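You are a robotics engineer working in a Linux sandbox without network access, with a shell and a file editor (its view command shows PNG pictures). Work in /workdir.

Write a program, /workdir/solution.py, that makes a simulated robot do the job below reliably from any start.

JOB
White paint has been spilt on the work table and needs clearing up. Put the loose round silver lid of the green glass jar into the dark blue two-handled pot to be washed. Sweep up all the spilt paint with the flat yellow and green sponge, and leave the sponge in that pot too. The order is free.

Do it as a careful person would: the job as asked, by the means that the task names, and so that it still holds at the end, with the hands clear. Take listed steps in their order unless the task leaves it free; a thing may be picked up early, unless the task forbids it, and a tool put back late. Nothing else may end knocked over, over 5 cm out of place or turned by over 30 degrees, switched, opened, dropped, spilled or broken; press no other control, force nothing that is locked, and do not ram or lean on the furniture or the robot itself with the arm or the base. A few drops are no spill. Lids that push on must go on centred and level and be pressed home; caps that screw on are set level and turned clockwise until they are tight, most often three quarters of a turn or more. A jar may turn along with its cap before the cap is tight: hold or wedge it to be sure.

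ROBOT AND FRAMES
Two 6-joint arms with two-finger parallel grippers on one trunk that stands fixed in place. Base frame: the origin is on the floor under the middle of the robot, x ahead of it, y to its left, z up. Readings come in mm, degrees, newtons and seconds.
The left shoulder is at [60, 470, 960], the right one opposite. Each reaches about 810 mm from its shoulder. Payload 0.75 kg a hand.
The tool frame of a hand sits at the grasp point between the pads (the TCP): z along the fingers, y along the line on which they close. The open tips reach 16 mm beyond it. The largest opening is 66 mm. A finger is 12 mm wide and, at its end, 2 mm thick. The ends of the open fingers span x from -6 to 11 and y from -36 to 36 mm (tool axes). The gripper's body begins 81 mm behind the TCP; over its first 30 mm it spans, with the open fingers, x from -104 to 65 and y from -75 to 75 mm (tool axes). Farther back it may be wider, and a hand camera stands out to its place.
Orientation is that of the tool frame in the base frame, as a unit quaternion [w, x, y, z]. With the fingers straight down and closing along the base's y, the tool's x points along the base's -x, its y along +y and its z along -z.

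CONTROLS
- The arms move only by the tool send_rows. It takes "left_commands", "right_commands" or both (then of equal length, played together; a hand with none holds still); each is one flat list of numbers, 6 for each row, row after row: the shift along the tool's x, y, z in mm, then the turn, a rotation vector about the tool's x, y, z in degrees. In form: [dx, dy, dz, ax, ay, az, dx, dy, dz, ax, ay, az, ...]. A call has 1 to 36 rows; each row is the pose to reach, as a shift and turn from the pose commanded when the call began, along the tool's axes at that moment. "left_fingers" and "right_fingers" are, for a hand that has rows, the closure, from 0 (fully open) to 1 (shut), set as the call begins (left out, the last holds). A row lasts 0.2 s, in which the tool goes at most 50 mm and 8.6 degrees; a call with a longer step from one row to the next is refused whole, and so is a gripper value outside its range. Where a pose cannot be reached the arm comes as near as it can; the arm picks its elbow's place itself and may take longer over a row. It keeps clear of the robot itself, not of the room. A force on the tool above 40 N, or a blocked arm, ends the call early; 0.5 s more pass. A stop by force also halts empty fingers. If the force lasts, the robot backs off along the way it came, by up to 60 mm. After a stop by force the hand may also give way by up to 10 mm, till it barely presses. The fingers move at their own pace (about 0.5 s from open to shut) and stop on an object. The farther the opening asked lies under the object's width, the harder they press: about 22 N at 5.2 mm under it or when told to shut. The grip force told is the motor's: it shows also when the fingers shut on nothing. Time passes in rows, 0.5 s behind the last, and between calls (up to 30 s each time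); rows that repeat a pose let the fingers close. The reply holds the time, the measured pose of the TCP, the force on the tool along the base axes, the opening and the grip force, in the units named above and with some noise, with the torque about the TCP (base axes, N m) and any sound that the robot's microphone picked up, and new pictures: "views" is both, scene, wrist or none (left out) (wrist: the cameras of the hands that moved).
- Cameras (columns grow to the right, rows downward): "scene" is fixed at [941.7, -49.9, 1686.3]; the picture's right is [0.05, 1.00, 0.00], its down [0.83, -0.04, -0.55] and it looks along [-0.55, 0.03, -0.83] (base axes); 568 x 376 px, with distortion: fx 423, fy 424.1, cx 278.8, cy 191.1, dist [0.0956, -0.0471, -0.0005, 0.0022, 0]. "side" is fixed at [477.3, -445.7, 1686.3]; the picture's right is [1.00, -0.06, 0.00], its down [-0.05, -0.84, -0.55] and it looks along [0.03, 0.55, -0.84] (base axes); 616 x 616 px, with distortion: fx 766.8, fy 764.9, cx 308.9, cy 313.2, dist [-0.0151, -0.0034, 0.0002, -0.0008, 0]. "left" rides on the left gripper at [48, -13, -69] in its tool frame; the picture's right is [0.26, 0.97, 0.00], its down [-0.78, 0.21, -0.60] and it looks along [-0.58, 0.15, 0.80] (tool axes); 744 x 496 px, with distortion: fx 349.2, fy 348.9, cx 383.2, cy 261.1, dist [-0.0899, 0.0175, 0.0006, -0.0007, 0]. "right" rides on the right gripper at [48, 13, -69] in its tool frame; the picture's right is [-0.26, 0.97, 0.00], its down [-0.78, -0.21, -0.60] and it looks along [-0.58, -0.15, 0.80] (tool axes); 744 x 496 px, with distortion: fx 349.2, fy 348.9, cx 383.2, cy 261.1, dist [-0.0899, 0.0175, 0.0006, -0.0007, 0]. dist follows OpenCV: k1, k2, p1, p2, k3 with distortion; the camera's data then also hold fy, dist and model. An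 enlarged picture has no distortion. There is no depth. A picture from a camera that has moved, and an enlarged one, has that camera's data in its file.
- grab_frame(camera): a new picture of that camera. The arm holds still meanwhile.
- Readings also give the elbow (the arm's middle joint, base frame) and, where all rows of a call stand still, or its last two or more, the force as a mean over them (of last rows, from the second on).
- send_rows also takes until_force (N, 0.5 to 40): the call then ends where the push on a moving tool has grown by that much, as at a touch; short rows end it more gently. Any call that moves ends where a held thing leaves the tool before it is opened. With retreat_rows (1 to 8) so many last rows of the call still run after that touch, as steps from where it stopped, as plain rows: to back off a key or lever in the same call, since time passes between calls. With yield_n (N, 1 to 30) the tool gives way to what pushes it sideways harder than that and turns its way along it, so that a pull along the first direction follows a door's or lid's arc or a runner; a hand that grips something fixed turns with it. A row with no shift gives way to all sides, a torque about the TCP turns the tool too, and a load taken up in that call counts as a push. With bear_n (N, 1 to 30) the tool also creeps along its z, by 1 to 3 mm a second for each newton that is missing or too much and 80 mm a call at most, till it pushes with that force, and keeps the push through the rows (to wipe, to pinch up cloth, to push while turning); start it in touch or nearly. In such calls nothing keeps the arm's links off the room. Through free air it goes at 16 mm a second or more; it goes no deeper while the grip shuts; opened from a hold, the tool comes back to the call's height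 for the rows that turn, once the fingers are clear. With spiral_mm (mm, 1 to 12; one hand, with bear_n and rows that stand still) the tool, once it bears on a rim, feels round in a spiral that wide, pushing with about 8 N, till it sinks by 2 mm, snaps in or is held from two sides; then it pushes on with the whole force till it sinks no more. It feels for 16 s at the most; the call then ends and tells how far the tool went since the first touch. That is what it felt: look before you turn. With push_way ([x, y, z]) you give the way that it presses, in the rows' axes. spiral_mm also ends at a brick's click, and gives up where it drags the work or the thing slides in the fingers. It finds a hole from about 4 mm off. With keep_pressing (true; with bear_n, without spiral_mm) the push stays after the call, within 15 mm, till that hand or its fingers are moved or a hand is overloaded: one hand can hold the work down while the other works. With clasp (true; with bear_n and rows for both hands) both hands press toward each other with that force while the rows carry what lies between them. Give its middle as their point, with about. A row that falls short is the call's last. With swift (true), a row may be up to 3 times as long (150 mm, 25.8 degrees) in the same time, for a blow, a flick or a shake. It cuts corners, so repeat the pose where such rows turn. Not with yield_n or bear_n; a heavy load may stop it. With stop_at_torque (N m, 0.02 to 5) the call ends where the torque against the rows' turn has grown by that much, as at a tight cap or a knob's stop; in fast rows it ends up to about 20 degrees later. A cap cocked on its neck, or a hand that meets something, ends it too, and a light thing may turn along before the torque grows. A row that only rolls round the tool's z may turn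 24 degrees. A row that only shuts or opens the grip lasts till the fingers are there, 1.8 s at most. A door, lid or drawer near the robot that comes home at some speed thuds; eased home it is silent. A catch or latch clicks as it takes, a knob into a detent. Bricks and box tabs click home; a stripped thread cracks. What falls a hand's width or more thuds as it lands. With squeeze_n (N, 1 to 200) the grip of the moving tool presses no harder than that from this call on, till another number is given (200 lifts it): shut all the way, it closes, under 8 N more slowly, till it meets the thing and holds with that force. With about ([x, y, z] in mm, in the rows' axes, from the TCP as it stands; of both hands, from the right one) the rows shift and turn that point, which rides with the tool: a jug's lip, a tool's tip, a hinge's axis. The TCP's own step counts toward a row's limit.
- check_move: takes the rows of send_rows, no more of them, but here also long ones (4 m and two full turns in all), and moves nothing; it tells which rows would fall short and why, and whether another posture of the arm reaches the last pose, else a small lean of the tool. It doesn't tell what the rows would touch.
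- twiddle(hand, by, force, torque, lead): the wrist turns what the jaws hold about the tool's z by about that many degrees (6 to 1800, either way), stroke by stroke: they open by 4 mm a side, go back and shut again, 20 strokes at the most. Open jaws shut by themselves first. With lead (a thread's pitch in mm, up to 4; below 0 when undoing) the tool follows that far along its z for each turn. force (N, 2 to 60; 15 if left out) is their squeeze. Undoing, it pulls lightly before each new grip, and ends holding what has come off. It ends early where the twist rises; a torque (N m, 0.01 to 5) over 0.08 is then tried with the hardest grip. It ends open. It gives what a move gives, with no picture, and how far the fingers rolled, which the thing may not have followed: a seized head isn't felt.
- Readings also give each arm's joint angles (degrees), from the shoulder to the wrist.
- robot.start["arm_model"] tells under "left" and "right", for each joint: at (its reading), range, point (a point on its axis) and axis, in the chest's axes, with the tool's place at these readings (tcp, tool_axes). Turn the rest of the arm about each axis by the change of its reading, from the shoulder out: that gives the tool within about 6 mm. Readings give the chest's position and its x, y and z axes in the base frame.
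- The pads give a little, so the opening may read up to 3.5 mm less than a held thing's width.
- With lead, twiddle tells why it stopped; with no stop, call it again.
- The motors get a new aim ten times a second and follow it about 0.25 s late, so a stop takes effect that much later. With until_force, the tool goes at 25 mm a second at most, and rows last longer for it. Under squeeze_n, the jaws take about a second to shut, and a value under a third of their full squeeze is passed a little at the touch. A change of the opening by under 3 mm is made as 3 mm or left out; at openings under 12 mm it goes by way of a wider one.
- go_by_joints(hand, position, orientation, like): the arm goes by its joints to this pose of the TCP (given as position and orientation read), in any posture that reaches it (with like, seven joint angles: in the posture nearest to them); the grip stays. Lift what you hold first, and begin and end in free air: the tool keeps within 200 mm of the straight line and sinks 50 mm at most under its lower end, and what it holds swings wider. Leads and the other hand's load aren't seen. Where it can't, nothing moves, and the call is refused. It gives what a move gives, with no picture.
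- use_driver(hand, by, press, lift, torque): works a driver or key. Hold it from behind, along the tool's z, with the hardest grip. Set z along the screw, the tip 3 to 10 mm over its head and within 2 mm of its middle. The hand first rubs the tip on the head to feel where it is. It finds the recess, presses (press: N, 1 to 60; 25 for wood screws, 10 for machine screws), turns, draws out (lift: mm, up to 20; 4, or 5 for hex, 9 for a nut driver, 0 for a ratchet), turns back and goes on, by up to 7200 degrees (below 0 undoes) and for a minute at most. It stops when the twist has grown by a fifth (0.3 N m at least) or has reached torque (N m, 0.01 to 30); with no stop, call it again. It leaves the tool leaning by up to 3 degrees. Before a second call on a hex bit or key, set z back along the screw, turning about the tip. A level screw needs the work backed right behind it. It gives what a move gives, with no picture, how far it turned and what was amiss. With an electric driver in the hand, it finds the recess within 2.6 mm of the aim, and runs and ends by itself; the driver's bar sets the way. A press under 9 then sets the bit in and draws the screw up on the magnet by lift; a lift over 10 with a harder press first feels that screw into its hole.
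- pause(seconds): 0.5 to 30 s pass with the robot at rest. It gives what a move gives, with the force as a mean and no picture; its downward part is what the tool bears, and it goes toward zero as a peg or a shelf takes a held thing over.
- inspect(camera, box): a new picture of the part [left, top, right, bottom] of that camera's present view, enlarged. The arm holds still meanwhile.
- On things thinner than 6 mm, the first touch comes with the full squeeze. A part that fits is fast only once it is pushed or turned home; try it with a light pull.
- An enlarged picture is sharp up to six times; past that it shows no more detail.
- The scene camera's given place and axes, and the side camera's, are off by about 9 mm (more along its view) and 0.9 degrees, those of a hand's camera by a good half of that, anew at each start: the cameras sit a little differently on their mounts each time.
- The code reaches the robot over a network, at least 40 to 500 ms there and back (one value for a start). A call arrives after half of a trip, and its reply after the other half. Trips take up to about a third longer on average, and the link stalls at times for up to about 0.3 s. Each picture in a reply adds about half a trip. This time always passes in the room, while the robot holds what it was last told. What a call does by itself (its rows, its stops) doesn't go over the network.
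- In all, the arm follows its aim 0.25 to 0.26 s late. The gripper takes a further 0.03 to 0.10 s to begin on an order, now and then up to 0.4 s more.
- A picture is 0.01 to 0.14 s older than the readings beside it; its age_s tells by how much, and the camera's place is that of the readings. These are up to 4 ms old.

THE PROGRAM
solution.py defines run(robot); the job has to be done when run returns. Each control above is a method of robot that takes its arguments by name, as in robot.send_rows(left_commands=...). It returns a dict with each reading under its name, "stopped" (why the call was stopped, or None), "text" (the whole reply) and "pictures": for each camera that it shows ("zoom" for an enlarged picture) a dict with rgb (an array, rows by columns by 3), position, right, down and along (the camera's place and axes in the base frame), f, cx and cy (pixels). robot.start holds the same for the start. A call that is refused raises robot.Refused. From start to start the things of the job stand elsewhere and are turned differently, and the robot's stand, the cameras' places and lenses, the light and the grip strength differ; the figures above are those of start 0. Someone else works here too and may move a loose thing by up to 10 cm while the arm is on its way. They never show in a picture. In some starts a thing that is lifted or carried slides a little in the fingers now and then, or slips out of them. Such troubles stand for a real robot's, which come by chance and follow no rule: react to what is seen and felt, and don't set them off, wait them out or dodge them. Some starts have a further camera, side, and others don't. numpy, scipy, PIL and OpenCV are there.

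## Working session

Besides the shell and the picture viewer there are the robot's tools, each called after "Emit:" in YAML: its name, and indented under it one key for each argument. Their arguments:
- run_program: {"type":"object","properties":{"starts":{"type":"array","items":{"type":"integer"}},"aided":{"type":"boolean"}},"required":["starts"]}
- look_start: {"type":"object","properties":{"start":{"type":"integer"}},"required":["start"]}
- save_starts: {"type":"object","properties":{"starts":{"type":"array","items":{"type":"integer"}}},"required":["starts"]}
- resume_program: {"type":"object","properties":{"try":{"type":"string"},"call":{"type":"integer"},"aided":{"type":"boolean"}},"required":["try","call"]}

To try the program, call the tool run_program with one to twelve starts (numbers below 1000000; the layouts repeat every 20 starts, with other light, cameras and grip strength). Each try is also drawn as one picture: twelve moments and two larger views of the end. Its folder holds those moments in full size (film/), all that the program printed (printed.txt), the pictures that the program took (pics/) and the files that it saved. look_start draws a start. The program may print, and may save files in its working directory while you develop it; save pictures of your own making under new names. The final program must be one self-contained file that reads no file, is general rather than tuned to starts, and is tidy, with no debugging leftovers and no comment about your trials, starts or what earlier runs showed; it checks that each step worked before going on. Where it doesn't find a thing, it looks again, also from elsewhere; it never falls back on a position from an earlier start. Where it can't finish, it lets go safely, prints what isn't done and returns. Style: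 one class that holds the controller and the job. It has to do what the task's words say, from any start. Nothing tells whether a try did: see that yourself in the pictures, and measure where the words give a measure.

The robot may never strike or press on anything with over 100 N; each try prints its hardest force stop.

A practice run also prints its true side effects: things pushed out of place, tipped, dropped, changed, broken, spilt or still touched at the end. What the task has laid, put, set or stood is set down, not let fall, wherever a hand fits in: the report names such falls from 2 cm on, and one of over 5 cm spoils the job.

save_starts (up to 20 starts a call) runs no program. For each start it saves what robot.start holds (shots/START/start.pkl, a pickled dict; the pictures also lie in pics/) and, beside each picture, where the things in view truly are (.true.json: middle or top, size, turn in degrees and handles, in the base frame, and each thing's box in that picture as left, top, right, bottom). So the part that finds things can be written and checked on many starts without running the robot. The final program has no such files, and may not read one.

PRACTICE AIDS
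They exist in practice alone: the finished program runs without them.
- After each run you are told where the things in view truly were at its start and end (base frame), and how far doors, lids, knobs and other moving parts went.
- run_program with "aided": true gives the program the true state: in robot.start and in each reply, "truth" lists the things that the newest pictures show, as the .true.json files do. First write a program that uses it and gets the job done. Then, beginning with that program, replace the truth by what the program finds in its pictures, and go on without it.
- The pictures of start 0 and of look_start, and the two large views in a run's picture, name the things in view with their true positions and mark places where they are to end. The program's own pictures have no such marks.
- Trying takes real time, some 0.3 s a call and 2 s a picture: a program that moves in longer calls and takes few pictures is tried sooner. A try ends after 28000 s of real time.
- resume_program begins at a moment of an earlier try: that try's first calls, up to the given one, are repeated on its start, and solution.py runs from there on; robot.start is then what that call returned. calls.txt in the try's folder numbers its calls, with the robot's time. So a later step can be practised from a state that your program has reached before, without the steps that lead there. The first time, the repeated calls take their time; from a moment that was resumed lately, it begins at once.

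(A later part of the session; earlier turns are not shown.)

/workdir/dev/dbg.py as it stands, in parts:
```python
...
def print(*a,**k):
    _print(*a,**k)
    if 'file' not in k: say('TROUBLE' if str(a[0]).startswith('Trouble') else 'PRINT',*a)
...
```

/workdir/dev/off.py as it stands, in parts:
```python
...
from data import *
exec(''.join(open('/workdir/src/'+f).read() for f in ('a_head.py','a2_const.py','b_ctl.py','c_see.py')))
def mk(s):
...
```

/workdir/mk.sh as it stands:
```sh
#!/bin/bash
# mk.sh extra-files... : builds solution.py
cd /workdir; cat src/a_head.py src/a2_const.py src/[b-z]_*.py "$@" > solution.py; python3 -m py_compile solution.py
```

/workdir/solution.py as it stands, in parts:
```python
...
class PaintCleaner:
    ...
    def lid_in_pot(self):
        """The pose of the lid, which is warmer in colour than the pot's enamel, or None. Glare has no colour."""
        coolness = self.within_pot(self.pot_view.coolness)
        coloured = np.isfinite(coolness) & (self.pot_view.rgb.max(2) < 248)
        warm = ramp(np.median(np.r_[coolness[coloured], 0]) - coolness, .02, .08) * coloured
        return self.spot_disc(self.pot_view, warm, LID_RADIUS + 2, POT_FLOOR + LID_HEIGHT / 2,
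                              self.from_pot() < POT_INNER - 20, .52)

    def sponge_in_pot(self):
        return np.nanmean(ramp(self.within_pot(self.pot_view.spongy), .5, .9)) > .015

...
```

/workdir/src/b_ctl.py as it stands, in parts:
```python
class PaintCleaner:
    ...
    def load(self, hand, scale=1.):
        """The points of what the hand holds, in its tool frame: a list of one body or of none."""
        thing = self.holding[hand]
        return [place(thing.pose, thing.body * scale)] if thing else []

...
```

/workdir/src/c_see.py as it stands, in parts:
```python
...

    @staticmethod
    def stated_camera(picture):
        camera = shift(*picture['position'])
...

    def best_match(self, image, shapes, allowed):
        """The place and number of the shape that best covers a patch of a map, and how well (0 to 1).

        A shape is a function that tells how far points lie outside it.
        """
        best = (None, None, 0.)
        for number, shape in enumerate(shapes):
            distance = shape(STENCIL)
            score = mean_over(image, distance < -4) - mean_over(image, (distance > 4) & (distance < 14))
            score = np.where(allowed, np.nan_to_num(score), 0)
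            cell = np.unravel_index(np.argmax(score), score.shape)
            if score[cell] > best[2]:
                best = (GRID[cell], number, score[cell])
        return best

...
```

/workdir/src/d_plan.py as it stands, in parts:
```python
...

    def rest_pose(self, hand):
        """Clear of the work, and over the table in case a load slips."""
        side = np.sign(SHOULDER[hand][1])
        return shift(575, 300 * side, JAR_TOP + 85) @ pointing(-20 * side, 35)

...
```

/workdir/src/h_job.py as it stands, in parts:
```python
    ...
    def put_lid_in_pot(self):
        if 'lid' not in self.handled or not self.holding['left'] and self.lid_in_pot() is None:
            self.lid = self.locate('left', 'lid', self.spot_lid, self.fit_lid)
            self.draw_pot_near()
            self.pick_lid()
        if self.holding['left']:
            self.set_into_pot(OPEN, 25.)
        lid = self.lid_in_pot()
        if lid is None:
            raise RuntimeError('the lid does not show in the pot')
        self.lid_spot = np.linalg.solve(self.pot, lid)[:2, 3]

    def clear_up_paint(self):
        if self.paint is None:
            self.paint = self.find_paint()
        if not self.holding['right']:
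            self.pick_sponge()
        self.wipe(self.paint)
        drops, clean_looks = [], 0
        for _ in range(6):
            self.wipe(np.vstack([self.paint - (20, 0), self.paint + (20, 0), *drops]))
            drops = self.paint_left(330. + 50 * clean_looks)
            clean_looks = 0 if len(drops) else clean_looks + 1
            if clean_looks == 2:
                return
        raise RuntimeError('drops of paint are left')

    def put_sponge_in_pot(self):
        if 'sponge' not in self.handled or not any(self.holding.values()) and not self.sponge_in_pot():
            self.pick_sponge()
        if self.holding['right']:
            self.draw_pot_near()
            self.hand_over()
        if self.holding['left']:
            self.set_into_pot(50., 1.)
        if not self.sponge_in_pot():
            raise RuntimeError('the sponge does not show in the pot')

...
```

View /workdir/view/ends.png

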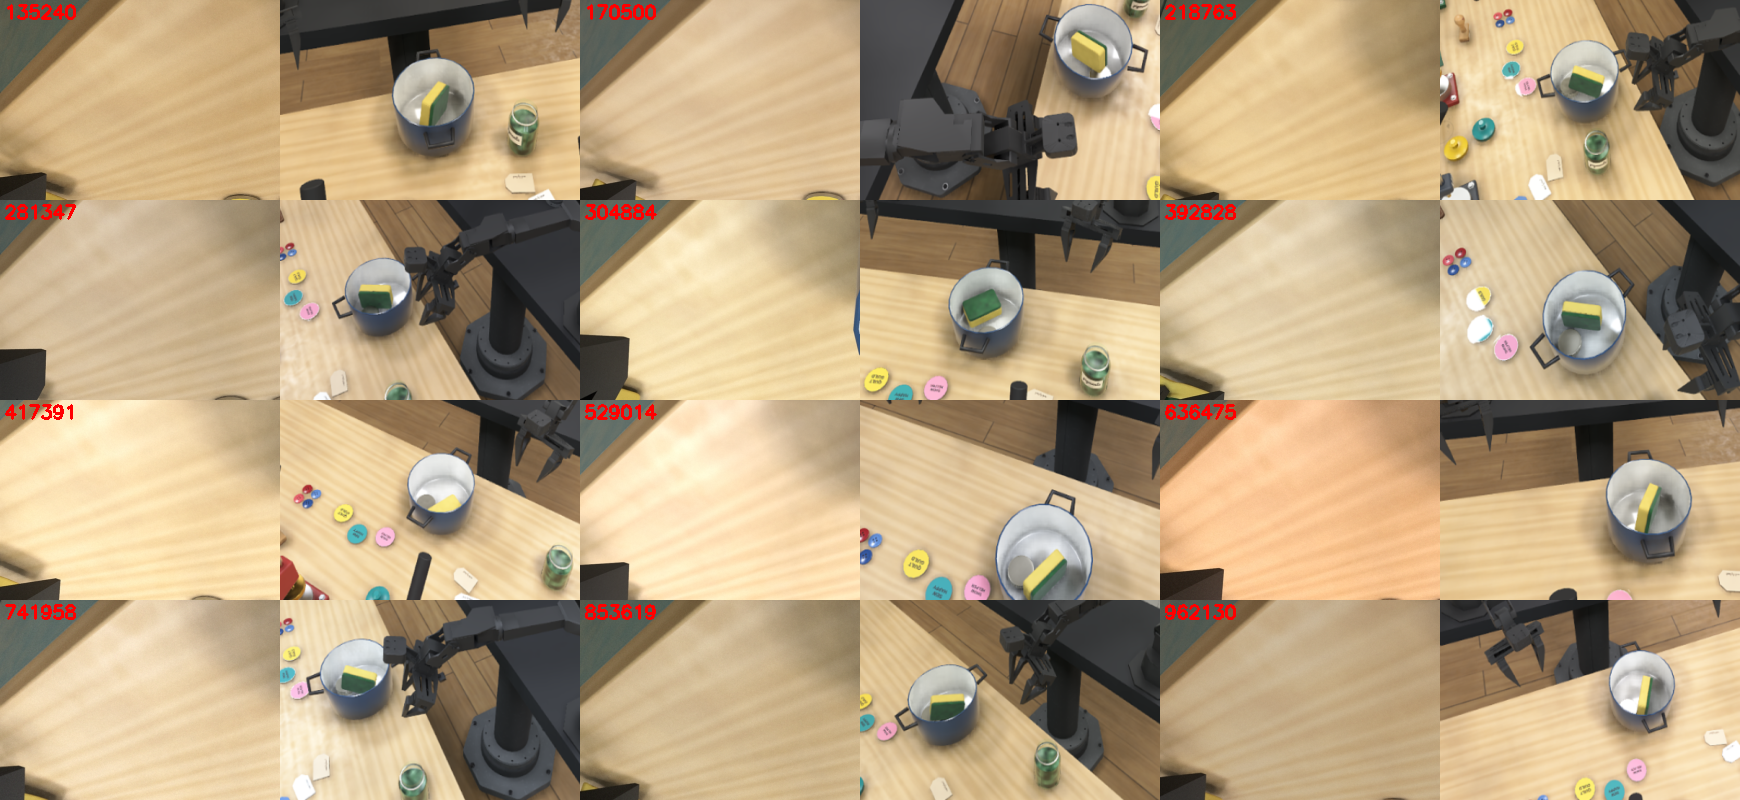

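```bash
cd /workdir && cat dev/t_lay.py; cat dev/fault.py; cat dev/pick.py; ls dev | tr '\n' ' '; python3 - <<'E'
import json,glob
for s in range(20):
    th={}
    for f in glob.glob('/workdir/shots/%d/**/*.true.json'%s,recursive=True):
        d=json.load(open(f)); d=d if isinstance(d,list) else d.get('things',d)
        for t in d: th[t['name']]=t
    print(s,[(n[:6],[round(x) for x in th[n].get('middle',th[n].get('top'))[:2]],th[n].get('turn')) for n in ('jar lid','enamel dye pot','sponge','pigment jar') if n in th])
E
```

```text
from dev.off2 import *
import json, dev.off2 as m
class Stop(Exception): pass
def segdist(p,sp):
    q=np.abs(place(np.linalg.inv(sp),np.r_[p,876.])[:2])-SPONGE[:2]; return np.linalg.norm(np.maximum(q,0))-POT_OUTER
D=[tuple(map(float,a.split(','))) for a in sys.argv[1:]]
for s in range(20):
  for d in D:
    t={}
    for f in glob.glob('shots/%d/pics/*.true.json'%s):
        x=json.load(open(f)); x=x if isinstance(x,list) else x.get('things',x)
        for y in x: t[y['name']]=y
    S=pickle.load(open('shots/%d/start.pkl'%s,'rb')); c=PaintCleaner(SimpleNamespace(start=S))
    p=t['enamel dye pot']; c.pot=shift(*np.add(p['centre'][:2],d),POT_RIM)@spin(z=(p['yaw']+90)%180-90); lid=shift(*t['jar lid']['centre'])
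    c.pot_least_y=min(p['centre'][1],c.pot[1,3]); home=c.pot[:2,3].copy()
    c.jar=shift(*t['pigment jar']['centre']) if 'pigment jar' in t else c.spot_jar(c.make_view(S['pictures']['scene']),lid)
    if c.jar is None and 'side' in S['pictures']: c.jar=c.spot_jar(c.make_view(S['pictures']['side']),lid)
    if c.jar is None: c.jar=shift(2000,2000,900)
    if np.linalg.norm(c.jar[:2,3]-home)<135: print(s,d,'overlaps jar'); continue
    C=np.array(t['sponge']['corners']); e=[C[1]-C[0],C[2]-C[1]]; e=max(e,key=lambda v:np.linalg.norm(v[:2])); h=(bearing(e)+50)%180-50
    sp=shift(*t['sponge']['centre'])@spin(z=h); out=[]; hand=['left']
    def slide(g):
        w,cost=c.handle_way(hand[0],g); way=np.linspace(c.pot[:2,3],g,10)
        out.append('%s(%d,%d)c%d s%d j%d'%(hand[0][0],*g,cost,min(segdist(x,sp) for x in way),np.linalg.norm(way-c.jar[:2,3],axis=1).min()-128.5)); c.pot=shift(*g-c.pot[:2,3])@c.pot
    c.slide_pot=slide; c.lid=lid; c.draw_pot_near(); out.append('|'); c.lid=None; hand[0]='right'; c.draw_pot_near(); out.append('D%d |'%np.linalg.norm(c.pot[:2,3]-SHOULDER['left'][:2])); hand[0]='left'
    c.locate=lambda *a: sp
    def trav(*a): raise Stop
    c.travel=trav
    m.say=lambda *a: out.append('awk%d'%a[2])
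    try: c.pick_sponge()
    except Stop: pass
    out.append('|'); c.draw_pot_near(); out.append('D%d |'%np.linalg.norm(c.pot[:2,3]-SHOULDER['left'][:2])); slide(home)
    print(s,'jar',c.jar[:2,3].astype(int),*out)

# ======== fault injection: the fingers open for a moment in mid-move
_F={}
_PLAN=[('left','lid',1,.9),('left','lid',2,.5),('left','lid',2,.75),('right','sponge',1,.9),('right','sponge',2,.6),('right','sponge',4,.6),('right','sponge','handover',.9),('left','sponge',1,.3),('left','sponge',1,.9)]
@_wrap('take_on')
def _(o,s,*a): o(s,*a); _F['n']=0
@_wrap('hand_over')
def _(o,s): _F['ho']=0; return o(s)
@_wrap('send')
def _(o,s,h,rows,closure=None,**k):
    if 'plan' not in _F:
        _F['plan']=_PLAN[_PICK(s.robot.start)]; print('fault',_F['plan'])
    hand,name,when,share=_F['plan']; t=s.holding[h]
    if closure is not None: _F[h]=closure
    if not _F.get('done') and h==hand and t and t.name==name and len(rows)>4 and closure is None:
        _F['n']+=1
        if 'ho' in _F: _F['ho']+=1
        if _F['n']==when or (when=='handover' and _F.get('ho')==2):
            _F['done']=1; o(s,h,rows[:max(1,int(share*len(rows)))])
            print('dropped at',s.pose(h)[:3,3].round()); say('DROP')
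            o(s,h,np.zeros((3,6)),max(0,1-(s.reading[h+'_grip_width']+25)/66)); o(s,h,np.zeros((4,6)),_F[h])
            g=s.robot.grab_frame(camera='scene')
            for u in g.get('truth',[]):
                if u['name'] in('jar lid','sponge'): say('LIES',u)
            cv2.imwrite('drop.jpg',g['pictures']['scene']['rgb'][...,::-1])
            return False
    return o(s,h,rows,closure,**k)
import os as _os, re as _re
def _PICK(start):
    m=_re.search(r'start(\d+)',_os.getcwd()); say('cwd',_os.getcwd())
    return (int(m.group(1)) if m else int(start['left_position'][0]*10))%len(_PLAN)
a2.py a3.py a4.py a5.py data.py dbg.py e1.py e10.py e11.py e2.py e3.py e4.py e5.py e6.py e7.py e8.py e9.py ed.py ends.py fault.py fing.py kin.py lib0.py lib1.py lib2.py mk_lidset.py mk_set.py off.py off2.py opt.py opt2.py opt3.py opt4.py pick.py plot.py pv.py rep.sh res_pot.py sp.py sp2.py t1.py t2.py t3.py t4.py t_all.py t_aug.py t_dr.py t_dr2.py t_edge.py t_edge2.py t_far.py t_head.py t_in.py t_in2.py t_in3.py t_in4.py t_in5.py t_in6.py t_lay.py t_lid.py t_lid2.py t_lid3.py t_moved.py t_paint.py t_rel.py t_rim.py t_rim2.py t_rim3.py t_rim4.py t_rim5.py t_rim6.py t_rim7.py t_rim8.py t_rim9.py t_slip.py t_spot.py t_v.py t_wood.py tmp1.py vis0.py x1.py x2.py Traceback (most recent call last):
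  File "<stdin>", line 7, in <module>
TypeError: 'NoneType' object is not subscriptable
```

```bash
cd /workdir && python3 - <<'E'
import json,glob,numpy as np
for s in range(20):
    t={}
    for f in glob.glob('shots/%d/pics/*.true.json'%s):
        x=json.load(open(f)); x=x if isinstance(x,list) else x.get('things',x)
        for y in x: t[y['name']]=y
    C=np.array(t['sponge']['corners']); e=max([C[1]-C[0],C[2]-C[1]],key=lambda v:np.linalg.norm(v[:2])); h=(np.degrees(np.arctan2(e[1],e[0]))+90)%180-90
    print(s,[(n[:6],[round(x) for x in t[n]['centre'][:2]],t[n].get('yaw')) for n in ('jar lid','enamel dye pot','sponge','pigment jar') if n in t],'sp %.0f'%h)
E
```

```text
0 [('jar li', [590, 180], 90.0), ('enamel', [611, 17], 174.0), ('sponge', [600, -140], None)] sp 0
1 [('jar li', [590, 230], 90.0), ('enamel', [655, 70], -180.0), ('sponge', [632, -85], None)] sp -13
2 [('jar li', [590, 230], 90.0), ('enamel', [643, 54], 1.0), ('sponge', [600, -90], None)] sp 0
3 [('jar li', [590, 280], 90.0), ('enamel', [655, 120], -180.0), ('sponge', [586, -32], None)] sp 15
4 [('jar li', [590, 230], 90.0), ('enamel', [636, 70], 2.0), ('sponge', [600, -90], None)] sp 0
5 [('jar li', [590, 230], 90.0), ('enamel', [655, 70], -180.0), ('sponge', [600, -90], None)] sp 0
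6 [('jar li', [590, 230], 90.0), ('enamel', [655, 70], -180.0), ('sponge', [638, -85], None)] sp 10
7 [('jar li', [590, 230], 90.0), ('enamel', [682, 67], -178.0), ('sponge', [600, -90], None)] sp 0
8 [('jar li', [590, 230], 90.0), ('enamel', [639, 71], -174.0), ('sponge', [600, -90], None)] sp 0
9 [('jar li', [590, 230], 90.0), ('enamel', [655, 70], -180.0), ('sponge', [642, -82], None)] sp -1
10 [('jar li', [590, 180], 90.0), ('enamel', [634, 4], 0.0), ('sponge', [641, -144], None)] sp -3
11 [('jar li', [590, 230], 90.0), ('enamel', [655, 70], -180.0), ('sponge', [600, -90], None)] sp 0
12 [('jar li', [590, 230], 90.0), ('enamel', [644, 73], -4.0), ('sponge', [595, -82], None)] sp -6
13 [('jar li', [590, 230], 90.0), ('enamel', [655, 70], -180.0), ('sponge', [661, -83], None)] sp 7
14 [('jar li', [590, 230], 90.0), ('enamel', [655, 70], -180.0), ('sponge', [573, -84], None)] sp -6
15 [('jar li', [590, 230], 90.0), ('enamel', [655, 70], -180.0), ('sponge', [613, -88], None)] sp 3
16 [('jar li', [590, 230], 90.0), ('enamel', [655, 70], -180.0), ('sponge', [594, -79], None)] sp -4
17 [('jar li', [590, 230], 90.0), ('enamel', [655, 70], -180.0), ('sponge', [600, -90], None)] sp 0
18 [('jar li', [590, 230], 90.0), ('enamel', [655, 70], -180.0), ('sponge', [600, -90], None)] sp 0
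19 [('jar li', [590, 230], 90.0), ('enamel', [668, 73], -7.0), ('sponge', [600, -90], None)] sp 0
```

```bash
cd /workdir && for r in runs/03[0-3]_*; do echo "${r#runs/}" $(grep -B8 'l send 10 ' $r/dbg.txt | grep fit | sed 's/.* d \(\[[^]]*\]\).* q /\1/' | tr -s ' ') $(grep -E 'l send 10 |r send 36 ' $r/dbg.txt | awk '{print $6"/"$7}'); done; grep -h -o -E 'left the tool|heard[^;]*|sound[^;]*' runs/03[0-3]_*/dbg.txt | sort | uniq -c
```

```text
030_start110 [18.9 -6.1 9.1]0.90 [13.1 -0.3 5.3]0.73 35.5/7.8 35.5/6.9 37.2/7.1 37.2/7.1 12.4/12.1
030_start111 [-1.6 4.2 1.7]0.71 [-10.2 4.1 7.8]0.73 38.0/7.7 12.7/9.6
030_start112 [-0.3 7.7 8.3]0.77 [ 3. -3.4 0.3]0.71 37.8/6.1 12.7/11.7
030_start113 [ 3.8 -4.4 -3.3]0.74 [-2.9 4.4 0.2]0.68 34.7/8.1 34.7/7.2 11.3/11.0
030_start114 [-2. -3.6 -1.7]0.83 [-3.4 0.1 0.1]0.77 35.4/6.8 35.4/7.5 11.5/12.9
030_start115 [-6.8 5.8 4.7]0.81 [-1.7 -1. -1.4]0.75 34.7/8.1 11.1/12.6
030_start116 [-2.5 -0.7 -0.2]0.77 [-0.1 -3.2 -0.9]0.74 35.2/7.4 35.2/7.0 12.3/11.3 12.3/11.6
030_start117 [-1. -2.2 3.1]0.83 [ 3.9 -4.1 0.6]0.76 37.3/6.8 12.2/12.0
030_start118 [ -5.9 -10.5 4.6]0.91 [-0.6 -0.7 1.5]0.69 38.2/6.1 36.8/6.5 36.8/6.2 12.4/12.4
030_start119 [-4.1 -4.2 1.3]0.86 [-1.7 -0.9 -2. ]0.79 38.8/6.6 37.4/6.5 12.9/10.8
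030_start4520 [-0.7 -2.2 9.7]0.96 [-2.4 0.9 -0.3]0.64 37.4/6.0 37.4/6.1 12.9/10.6
030_start7730 [ 7.8 -6.3 5.7]0.91 [-0.2 -0.7 0.6]0.81 37.2/7.2 12.0/12.2
031_start110 [ 4.1 -7. 5.1]0.94 [ 1.5 -0.1 5. ]0.77 35.4/7.3 35.4/7.0 11.7/12.1
031_start15210 [-3.1 -4.9 3.1]0.90 [-5.6 1.1 1. ]0.72 34.6/7.5 34.6/7.5 12.0/11.0
031_start23340 [-5.5 -2.7 11.1]0.97 [-4.5 2.2 0.6]0.76 35.3/6.1 35.3/7.0 11.4/13.4
031_start31901 [ -4.7 -12.1 0.3]0.93 [-2.2 0.4 0.9]0.83 36.8/6.3 11.8/12.5
031_start4520 [-1.2 -3.8 9.5]1.00 [-2. -0.1 -0.1]0.69 37.8/6.3 12.9/11.0
031_start48123 [ 0.9 -8. 2.7]0.84 [-0.3 0.3 -0.8]0.77 35.6/6.1 35.6/6.8 8.6/21.8 8.6/22.2
031_start52768 [-10.9 2.1 15.5]0.93 [-1.4 1.1 0.7]0.77 37.3/6.9 12.4/11.2
031_start60454 [-2.7 -1.9 -2.2]0.82 [-3.2 -1.5 -0.2]0.82 37.0/6.5 37.0/6.3 11.2/13.2
031_start7730 [-1.3 -2.3 0.9]0.71 [0.4 0.5 1.3]0.76 37.4/7.4 12.0/7.0 12.0/7.6
031_start77716 [-3.2 -2.5 1.2]0.84 [-0.6 -2.5 -0.5]0.76 37.0/6.7 37.7/6.4 12.8/11.6
031_start83509 [-4.8 -6.5 2.2]0.86 [-3.4 5.2 0. ]0.75 35.7/6.1 35.7/7.0 11.2/11.0
031_start99967 [-10.5 10.4 0.2]0.60 [-8.5 -6.5 6.2]0.67 37.6/6.4 37.6/6.5 11.8/8.6 11.8/8.4
032_start1052 [-6.8 4.1 3.8]0.73 [ 1. -2.7 -0.5]0.80 37.9/6.7 13.2/10.4
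032_start110 [10.6 -6.3 8.4]0.87 [ 2.9 -0.4 5. ]0.75 37.2/7.0 37.2/6.4 12.1/12.1
032_start1173 [ 1.6 -5.1 -2.6]0.76 [-3.7 3.2 0.5]0.74 37.4/6.3 37.4/6.4 12.2/10.5
032_start201 [ -3.2 -13.2 0.5]0.87 [-1.4 0.8 2. ]0.79 39.0/5.9 36.0/6.5 9.1/20.0 9.1/20.5
032_start322 [ 1.5 -6. -3.6]0.71 [-1.2 -0.6 -0.1]0.76 37.6/6.0 37.6/6.6 11.8/13.4
032_start445 [-3.9 4.8 10.9]0.87 [-1.5 0.2 0.2]0.74 37.5/6.2 37.5/6.1 11.2/13.4
032_start566 [-7.9 -8.7 3.6]0.91 [-1.6 -0.9 0.3]0.75 35.2/7.2 35.2/7.8 7.8/27.6 7.8/27.4
032_start687 [-0.1 -0.7 0.5]0.66 [-0. -1.5 0.2]0.74 35.0/7.7 35.0/7.1 10.9/16.3
032_start7730 [-4.5 -4. 2.4]0.79 [-3. -1.6 -0. ]0.79 37.6/6.8 12.4/11.2
032_start77716 [-2.6 -4.9 2.1]0.84 [ 0.4 -3.9 -0.7]0.73 37.0/6.4 37.6/6.2 12.7/11.7
032_start808 [-11. 2.9 17.4]0.94 [-2.7 2. -0.1]0.79 37.8/6.1 12.2/12.1
032_start929 [-1.5 -0.6 -3.1]0.81 [-2. -1.2 -1.1]0.78 37.5/6.2 37.5/6.4 11.8/12.1
033_start135240 [-5.7 -1.3 11.1]0.94 [-1.9 -0.5 -0.5]0.77 37.6/6.7 12.6/11.0
033_start170500 [-6.3 -2.2 6.6]0.96 [-5.6 0.2 0.3]0.75 37.8/6.8 12.8/10.9
033_start218763 [ 2. -5. -1.9]0.73 [-0.9 -0.2 0.4]0.78 37.5/6.0 12.7/11.3
033_start281347 [-1.5 1.6 -1.6]0.67 [-4.4 3. 1.5]0.76 37.3/7.1 37.3/7.2 12.2/10.1
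033_start304884 [-10.3 -2.5 12.4]0.90 [-1.7 -0.1 -0.7]0.71 35.5/7.9 35.5/7.1 12.2/12.8
033_start392828 [-11.8 2.4 16.9]0.92 [-1.9 1.1 2.1]0.76 36.7/6.8 11.9/12.7
033_start417391 [-5. 8.5 5.3]0.77 [-8.4 6.8 4.6]0.79 35.5/7.4 35.5/6.7 11.4/11.0
033_start529014 [-1.2 -2.4 -0.6]0.80 [-2. -0.9 0.4]0.73 37.1/6.1 37.1/6.5 12.9/10.7
033_start636475 [-10.1 9. 5.7]0.84 [-0.3 -2.9 -1.5]0.75 35.2/7.0 35.2/7.3 10.6/15.8
033_start741958 [-2.4 -8.9 5.8]0.89 [-3. 4.9 0.5]0.71 37.0/6.8 12.2/11.2
033_start853619 [-3.3 -5.5 1.5]0.94 [-5.1 2.2 0.9]0.82 37.1/6.8 37.1/6.6 11.5/12.6
033_start962130 [-1.6 -6.7 3. ]0.90 [ 0. -1.1 0.3]0.72 37.1/6.5 12.8/11.3
     60 left the tool
```

View /workdir/runs/033_start417391/film.png

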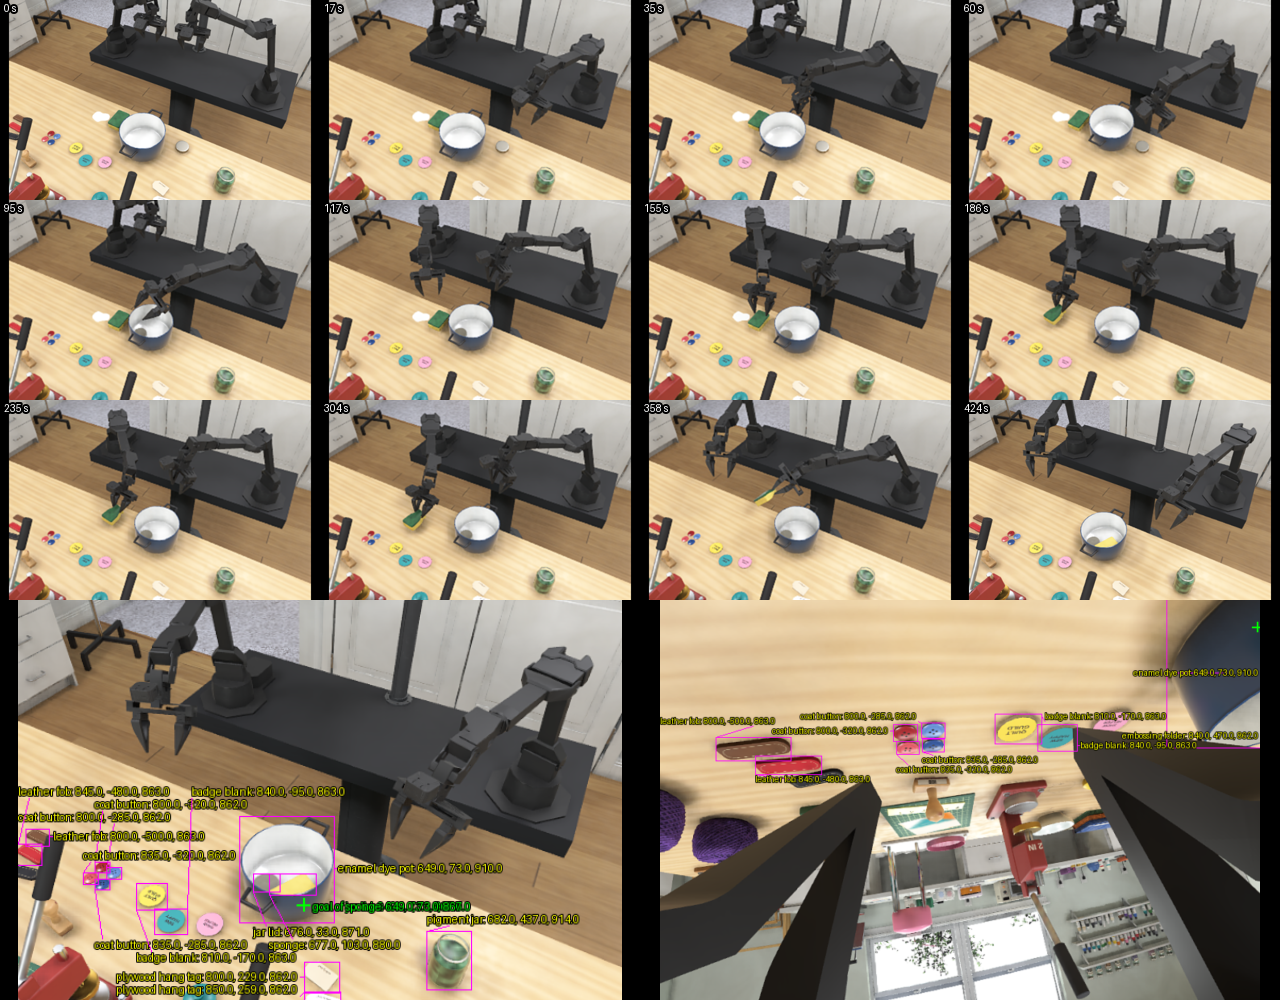

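```bash
cd /workdir && python3 - <<'E'
from dev.ed import *
sub('h_job.py',"if 'lid' not in self.handled or not self.holding['left'] and self.lid_in_pot() is None:","if 'lid' not in self.handled or (not self.holding['left'] and self.lid_in_pot() is None):")
sub('h_job.py',"if 'sponge' not in self.handled or not any(self.holding.values()) and not self.sponge_in_pot():","if 'sponge' not in self.handled or not (any(self.holding.values()) or self.sponge_in_pot()):")
sub('h_job.py','''    def clear_up_paint(self):
''','''    def clear_up_paint(self):
        """Wipes the pool, then a wider area again and again until two looks in a row find no drop."""
''')
E
./mk.sh; python3 - <<'E'
import ast,re,collections
src=open('/workdir/solution.py').read(); t=ast.parse(src)
words=collections.Counter(re.findall(r'[A-Za-z_]\w*',src))
defs=set()
for n in ast.walk(t):
    if isinstance(n,(ast.FunctionDef,ast.ClassDef)): defs.add(n.name); defs|={a.arg for a in n.args.args} if isinstance(n,ast.FunctionDef) else set()
    if isinstance(n,ast.Name) and isinstance(n.ctx,ast.Store): defs.add(n.id)
    if isinstance(n,ast.Attribute) and isinstance(n.ctx,ast.Store): defs.add(n.attr)
    if isinstance(n,ast.alias): defs.add(n.asname or n.name)
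print('once only:',[d for d in defs if words[d]<2])
# locals never read
for f in ast.walk(t):
    if isinstance(f,ast.FunctionDef):
        st={n.id for n in ast.walk(f) if isinstance(n,ast.Name) and isinstance(n.ctx,ast.Store)}|{a.arg for a in f.args.args}
        ld={n.id for n in ast.walk(f) if isinstance(n,ast.Name) and isinstance(n.ctx,ast.Load)}
        u=st-ld-{'_'}
        if u: print(f.name,u)
L=src.split('\n')
print('long',[i+1 for i,l in enumerate(L) if len(l)>120],'trailing',[i+1 for i,l in enumerate(L) if l!=l.rstrip()])
for i,l in enumerate(L):
    if l.strip().startswith('# ----') or l.startswith(('def ','class ')):
        k=0
        while i-k-1>=0 and not L[i-k-1]: k+=1
        if k!=(1 if l.startswith(' ') else 2): print('blank lines',k,i+1,l)
print(len(L),[w for w in ('open(','truth','dbg','pickle','imwrite','start 0') if w in src])
E
grep -n '#' solution.py | cut -c1-150
```

```text
once only: ['__init__', 'run']
best_match {'self'}
rest_pose {'self'}
long [] trailing []
blank lines 0 667     # ---- Planning
blank lines 0 954     # ---- The lid
blank lines 2 985     # ---- The pot
1211 []
16:# The arms.
19:EASY_REACH, FULL_REACH = 572., 586.  # from shoulder to wrist
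20:NEAR_ENOUGH = 648.  # from the left shoulder to the pot's middle, for the fingers to reach its floor
23:# Per joint: how far it gives (degrees per N m), and how far its aim must lead it either way.
28:# The things.
31:HANDLE_REACH, HANDLE_HALF_WIDTH, HANDLE_DROP = 132., 30., 12.  # from the middle of the rim
34:SPONGE = np.array([47.5, 32.5, 16.])  # half of its length, width and thickness
226:LEFT_HAND_BODY = np.vstack([  # the rail, the camera and its stalk, the box opposite, the wrist
235:HANDLE_PROBES = np.vstack([  # outside the bent rod, on it and inside it
239:HANDOVER = shift(595, -50, 1035) @ spin(z=78) @ spin(y=-45)  # a pose of the sponge that suits both arms
255:        # Per hand: what its readings are off by (as for nudged), and its camera in the tool frame.
264:        self.handled = set()  # the names of the things that have been in a hand
269:        self.pot_home = None  # its pose before it was first slid
270:        self.pot_least_y = np.inf  # the sponge may lie to the right of where the pot has stood
271:        self.lid = None  # while it lies on the table
272:        self.lid_spot = None  # once it lies in the pot, in the pot's frame
273:        self.paint = None  # the cells of GRID that the pool covered
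275:    # ---- Moving
328:        # A soft load can seem to leave the hand, and a stretched arm reads its own friction as force.
389:    # ---- Seeing
667:    # ---- Planning
757:    # ---- Finding
840:    # ---- The sponge and the paint
954:    # ---- The lid
985:    # ---- The pot
1112:    # ---- The job
```

```bash
cd /workdir && python3 - <<'E'
import glob
from dev.ed import *
sub('c_see.py','    def best_match(self, image, shapes, allowed):','    @staticmethod\n    def best_match(image, shapes, allowed):')
sub('d_plan.py','    def rest_pose(self, hand):','    @staticmethod\n    def rest_pose(hand):')
for f in ('b_ctl','c_see','d_plan','e_sponge','f_lid','g_pot'):
    p='/workdir/src/%s.py'%f; s=open(p).read().strip('\n'); open(p,'w').write(s+'\n\n')
E
./mk.sh; python3 - <<'E'
L=open('/workdir/solution.py').read().split('\n')
for i,l in enumerate(L):
    if l.strip().startswith('# ----') or l.startswith(('def ','class ')):
        k=0
        while i-k-1>=0 and not L[i-k-1]: k+=1
        if k!=(1 if l.startswith(' ') else 2): print('blank lines',k,i+1,l)
E
tail -25 solution.py; md5sum solution.py; cp solution.py final_candidate.py
```

```text
blank lines 2 1116     # ---- The job
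                return True
            except troubles as trouble:
                print(f'Trouble: {trouble}.')
            for remedy in remedies:
                with suppress(*troubles):
                    remedy()
        return False

    def do_job(self):
        if not self.attempt(self.find_pot):
            print('Not done: the whole job, as the pot is not to be seen.')
            return
        steps = {'the lid is not in the pot': self.put_lid_in_pot,
                 'the lid is not let go': partial(self.set_aside, 'left'),
                 'the paint is not all swept up': self.clear_up_paint,
                 'the sponge is not in the pot': self.put_sponge_in_pot,
                 'the sponge is not let go': partial(self.set_aside, 'left'),
                 'the pot is not back in its place': self.put_pot_back,
                 'the hands are not clear of the work': self.withdraw}
        lacks = [lack for lack, step in steps.items() if not self.attempt(step)]
        print(f'Not done: {"; ".join(lacks)}.' if lacks else 'The job is done.')


def run(robot):
    PaintCleaner(robot).do_job()
b8d8c6e640c2979e653385d62a0418ca  solution.py
```

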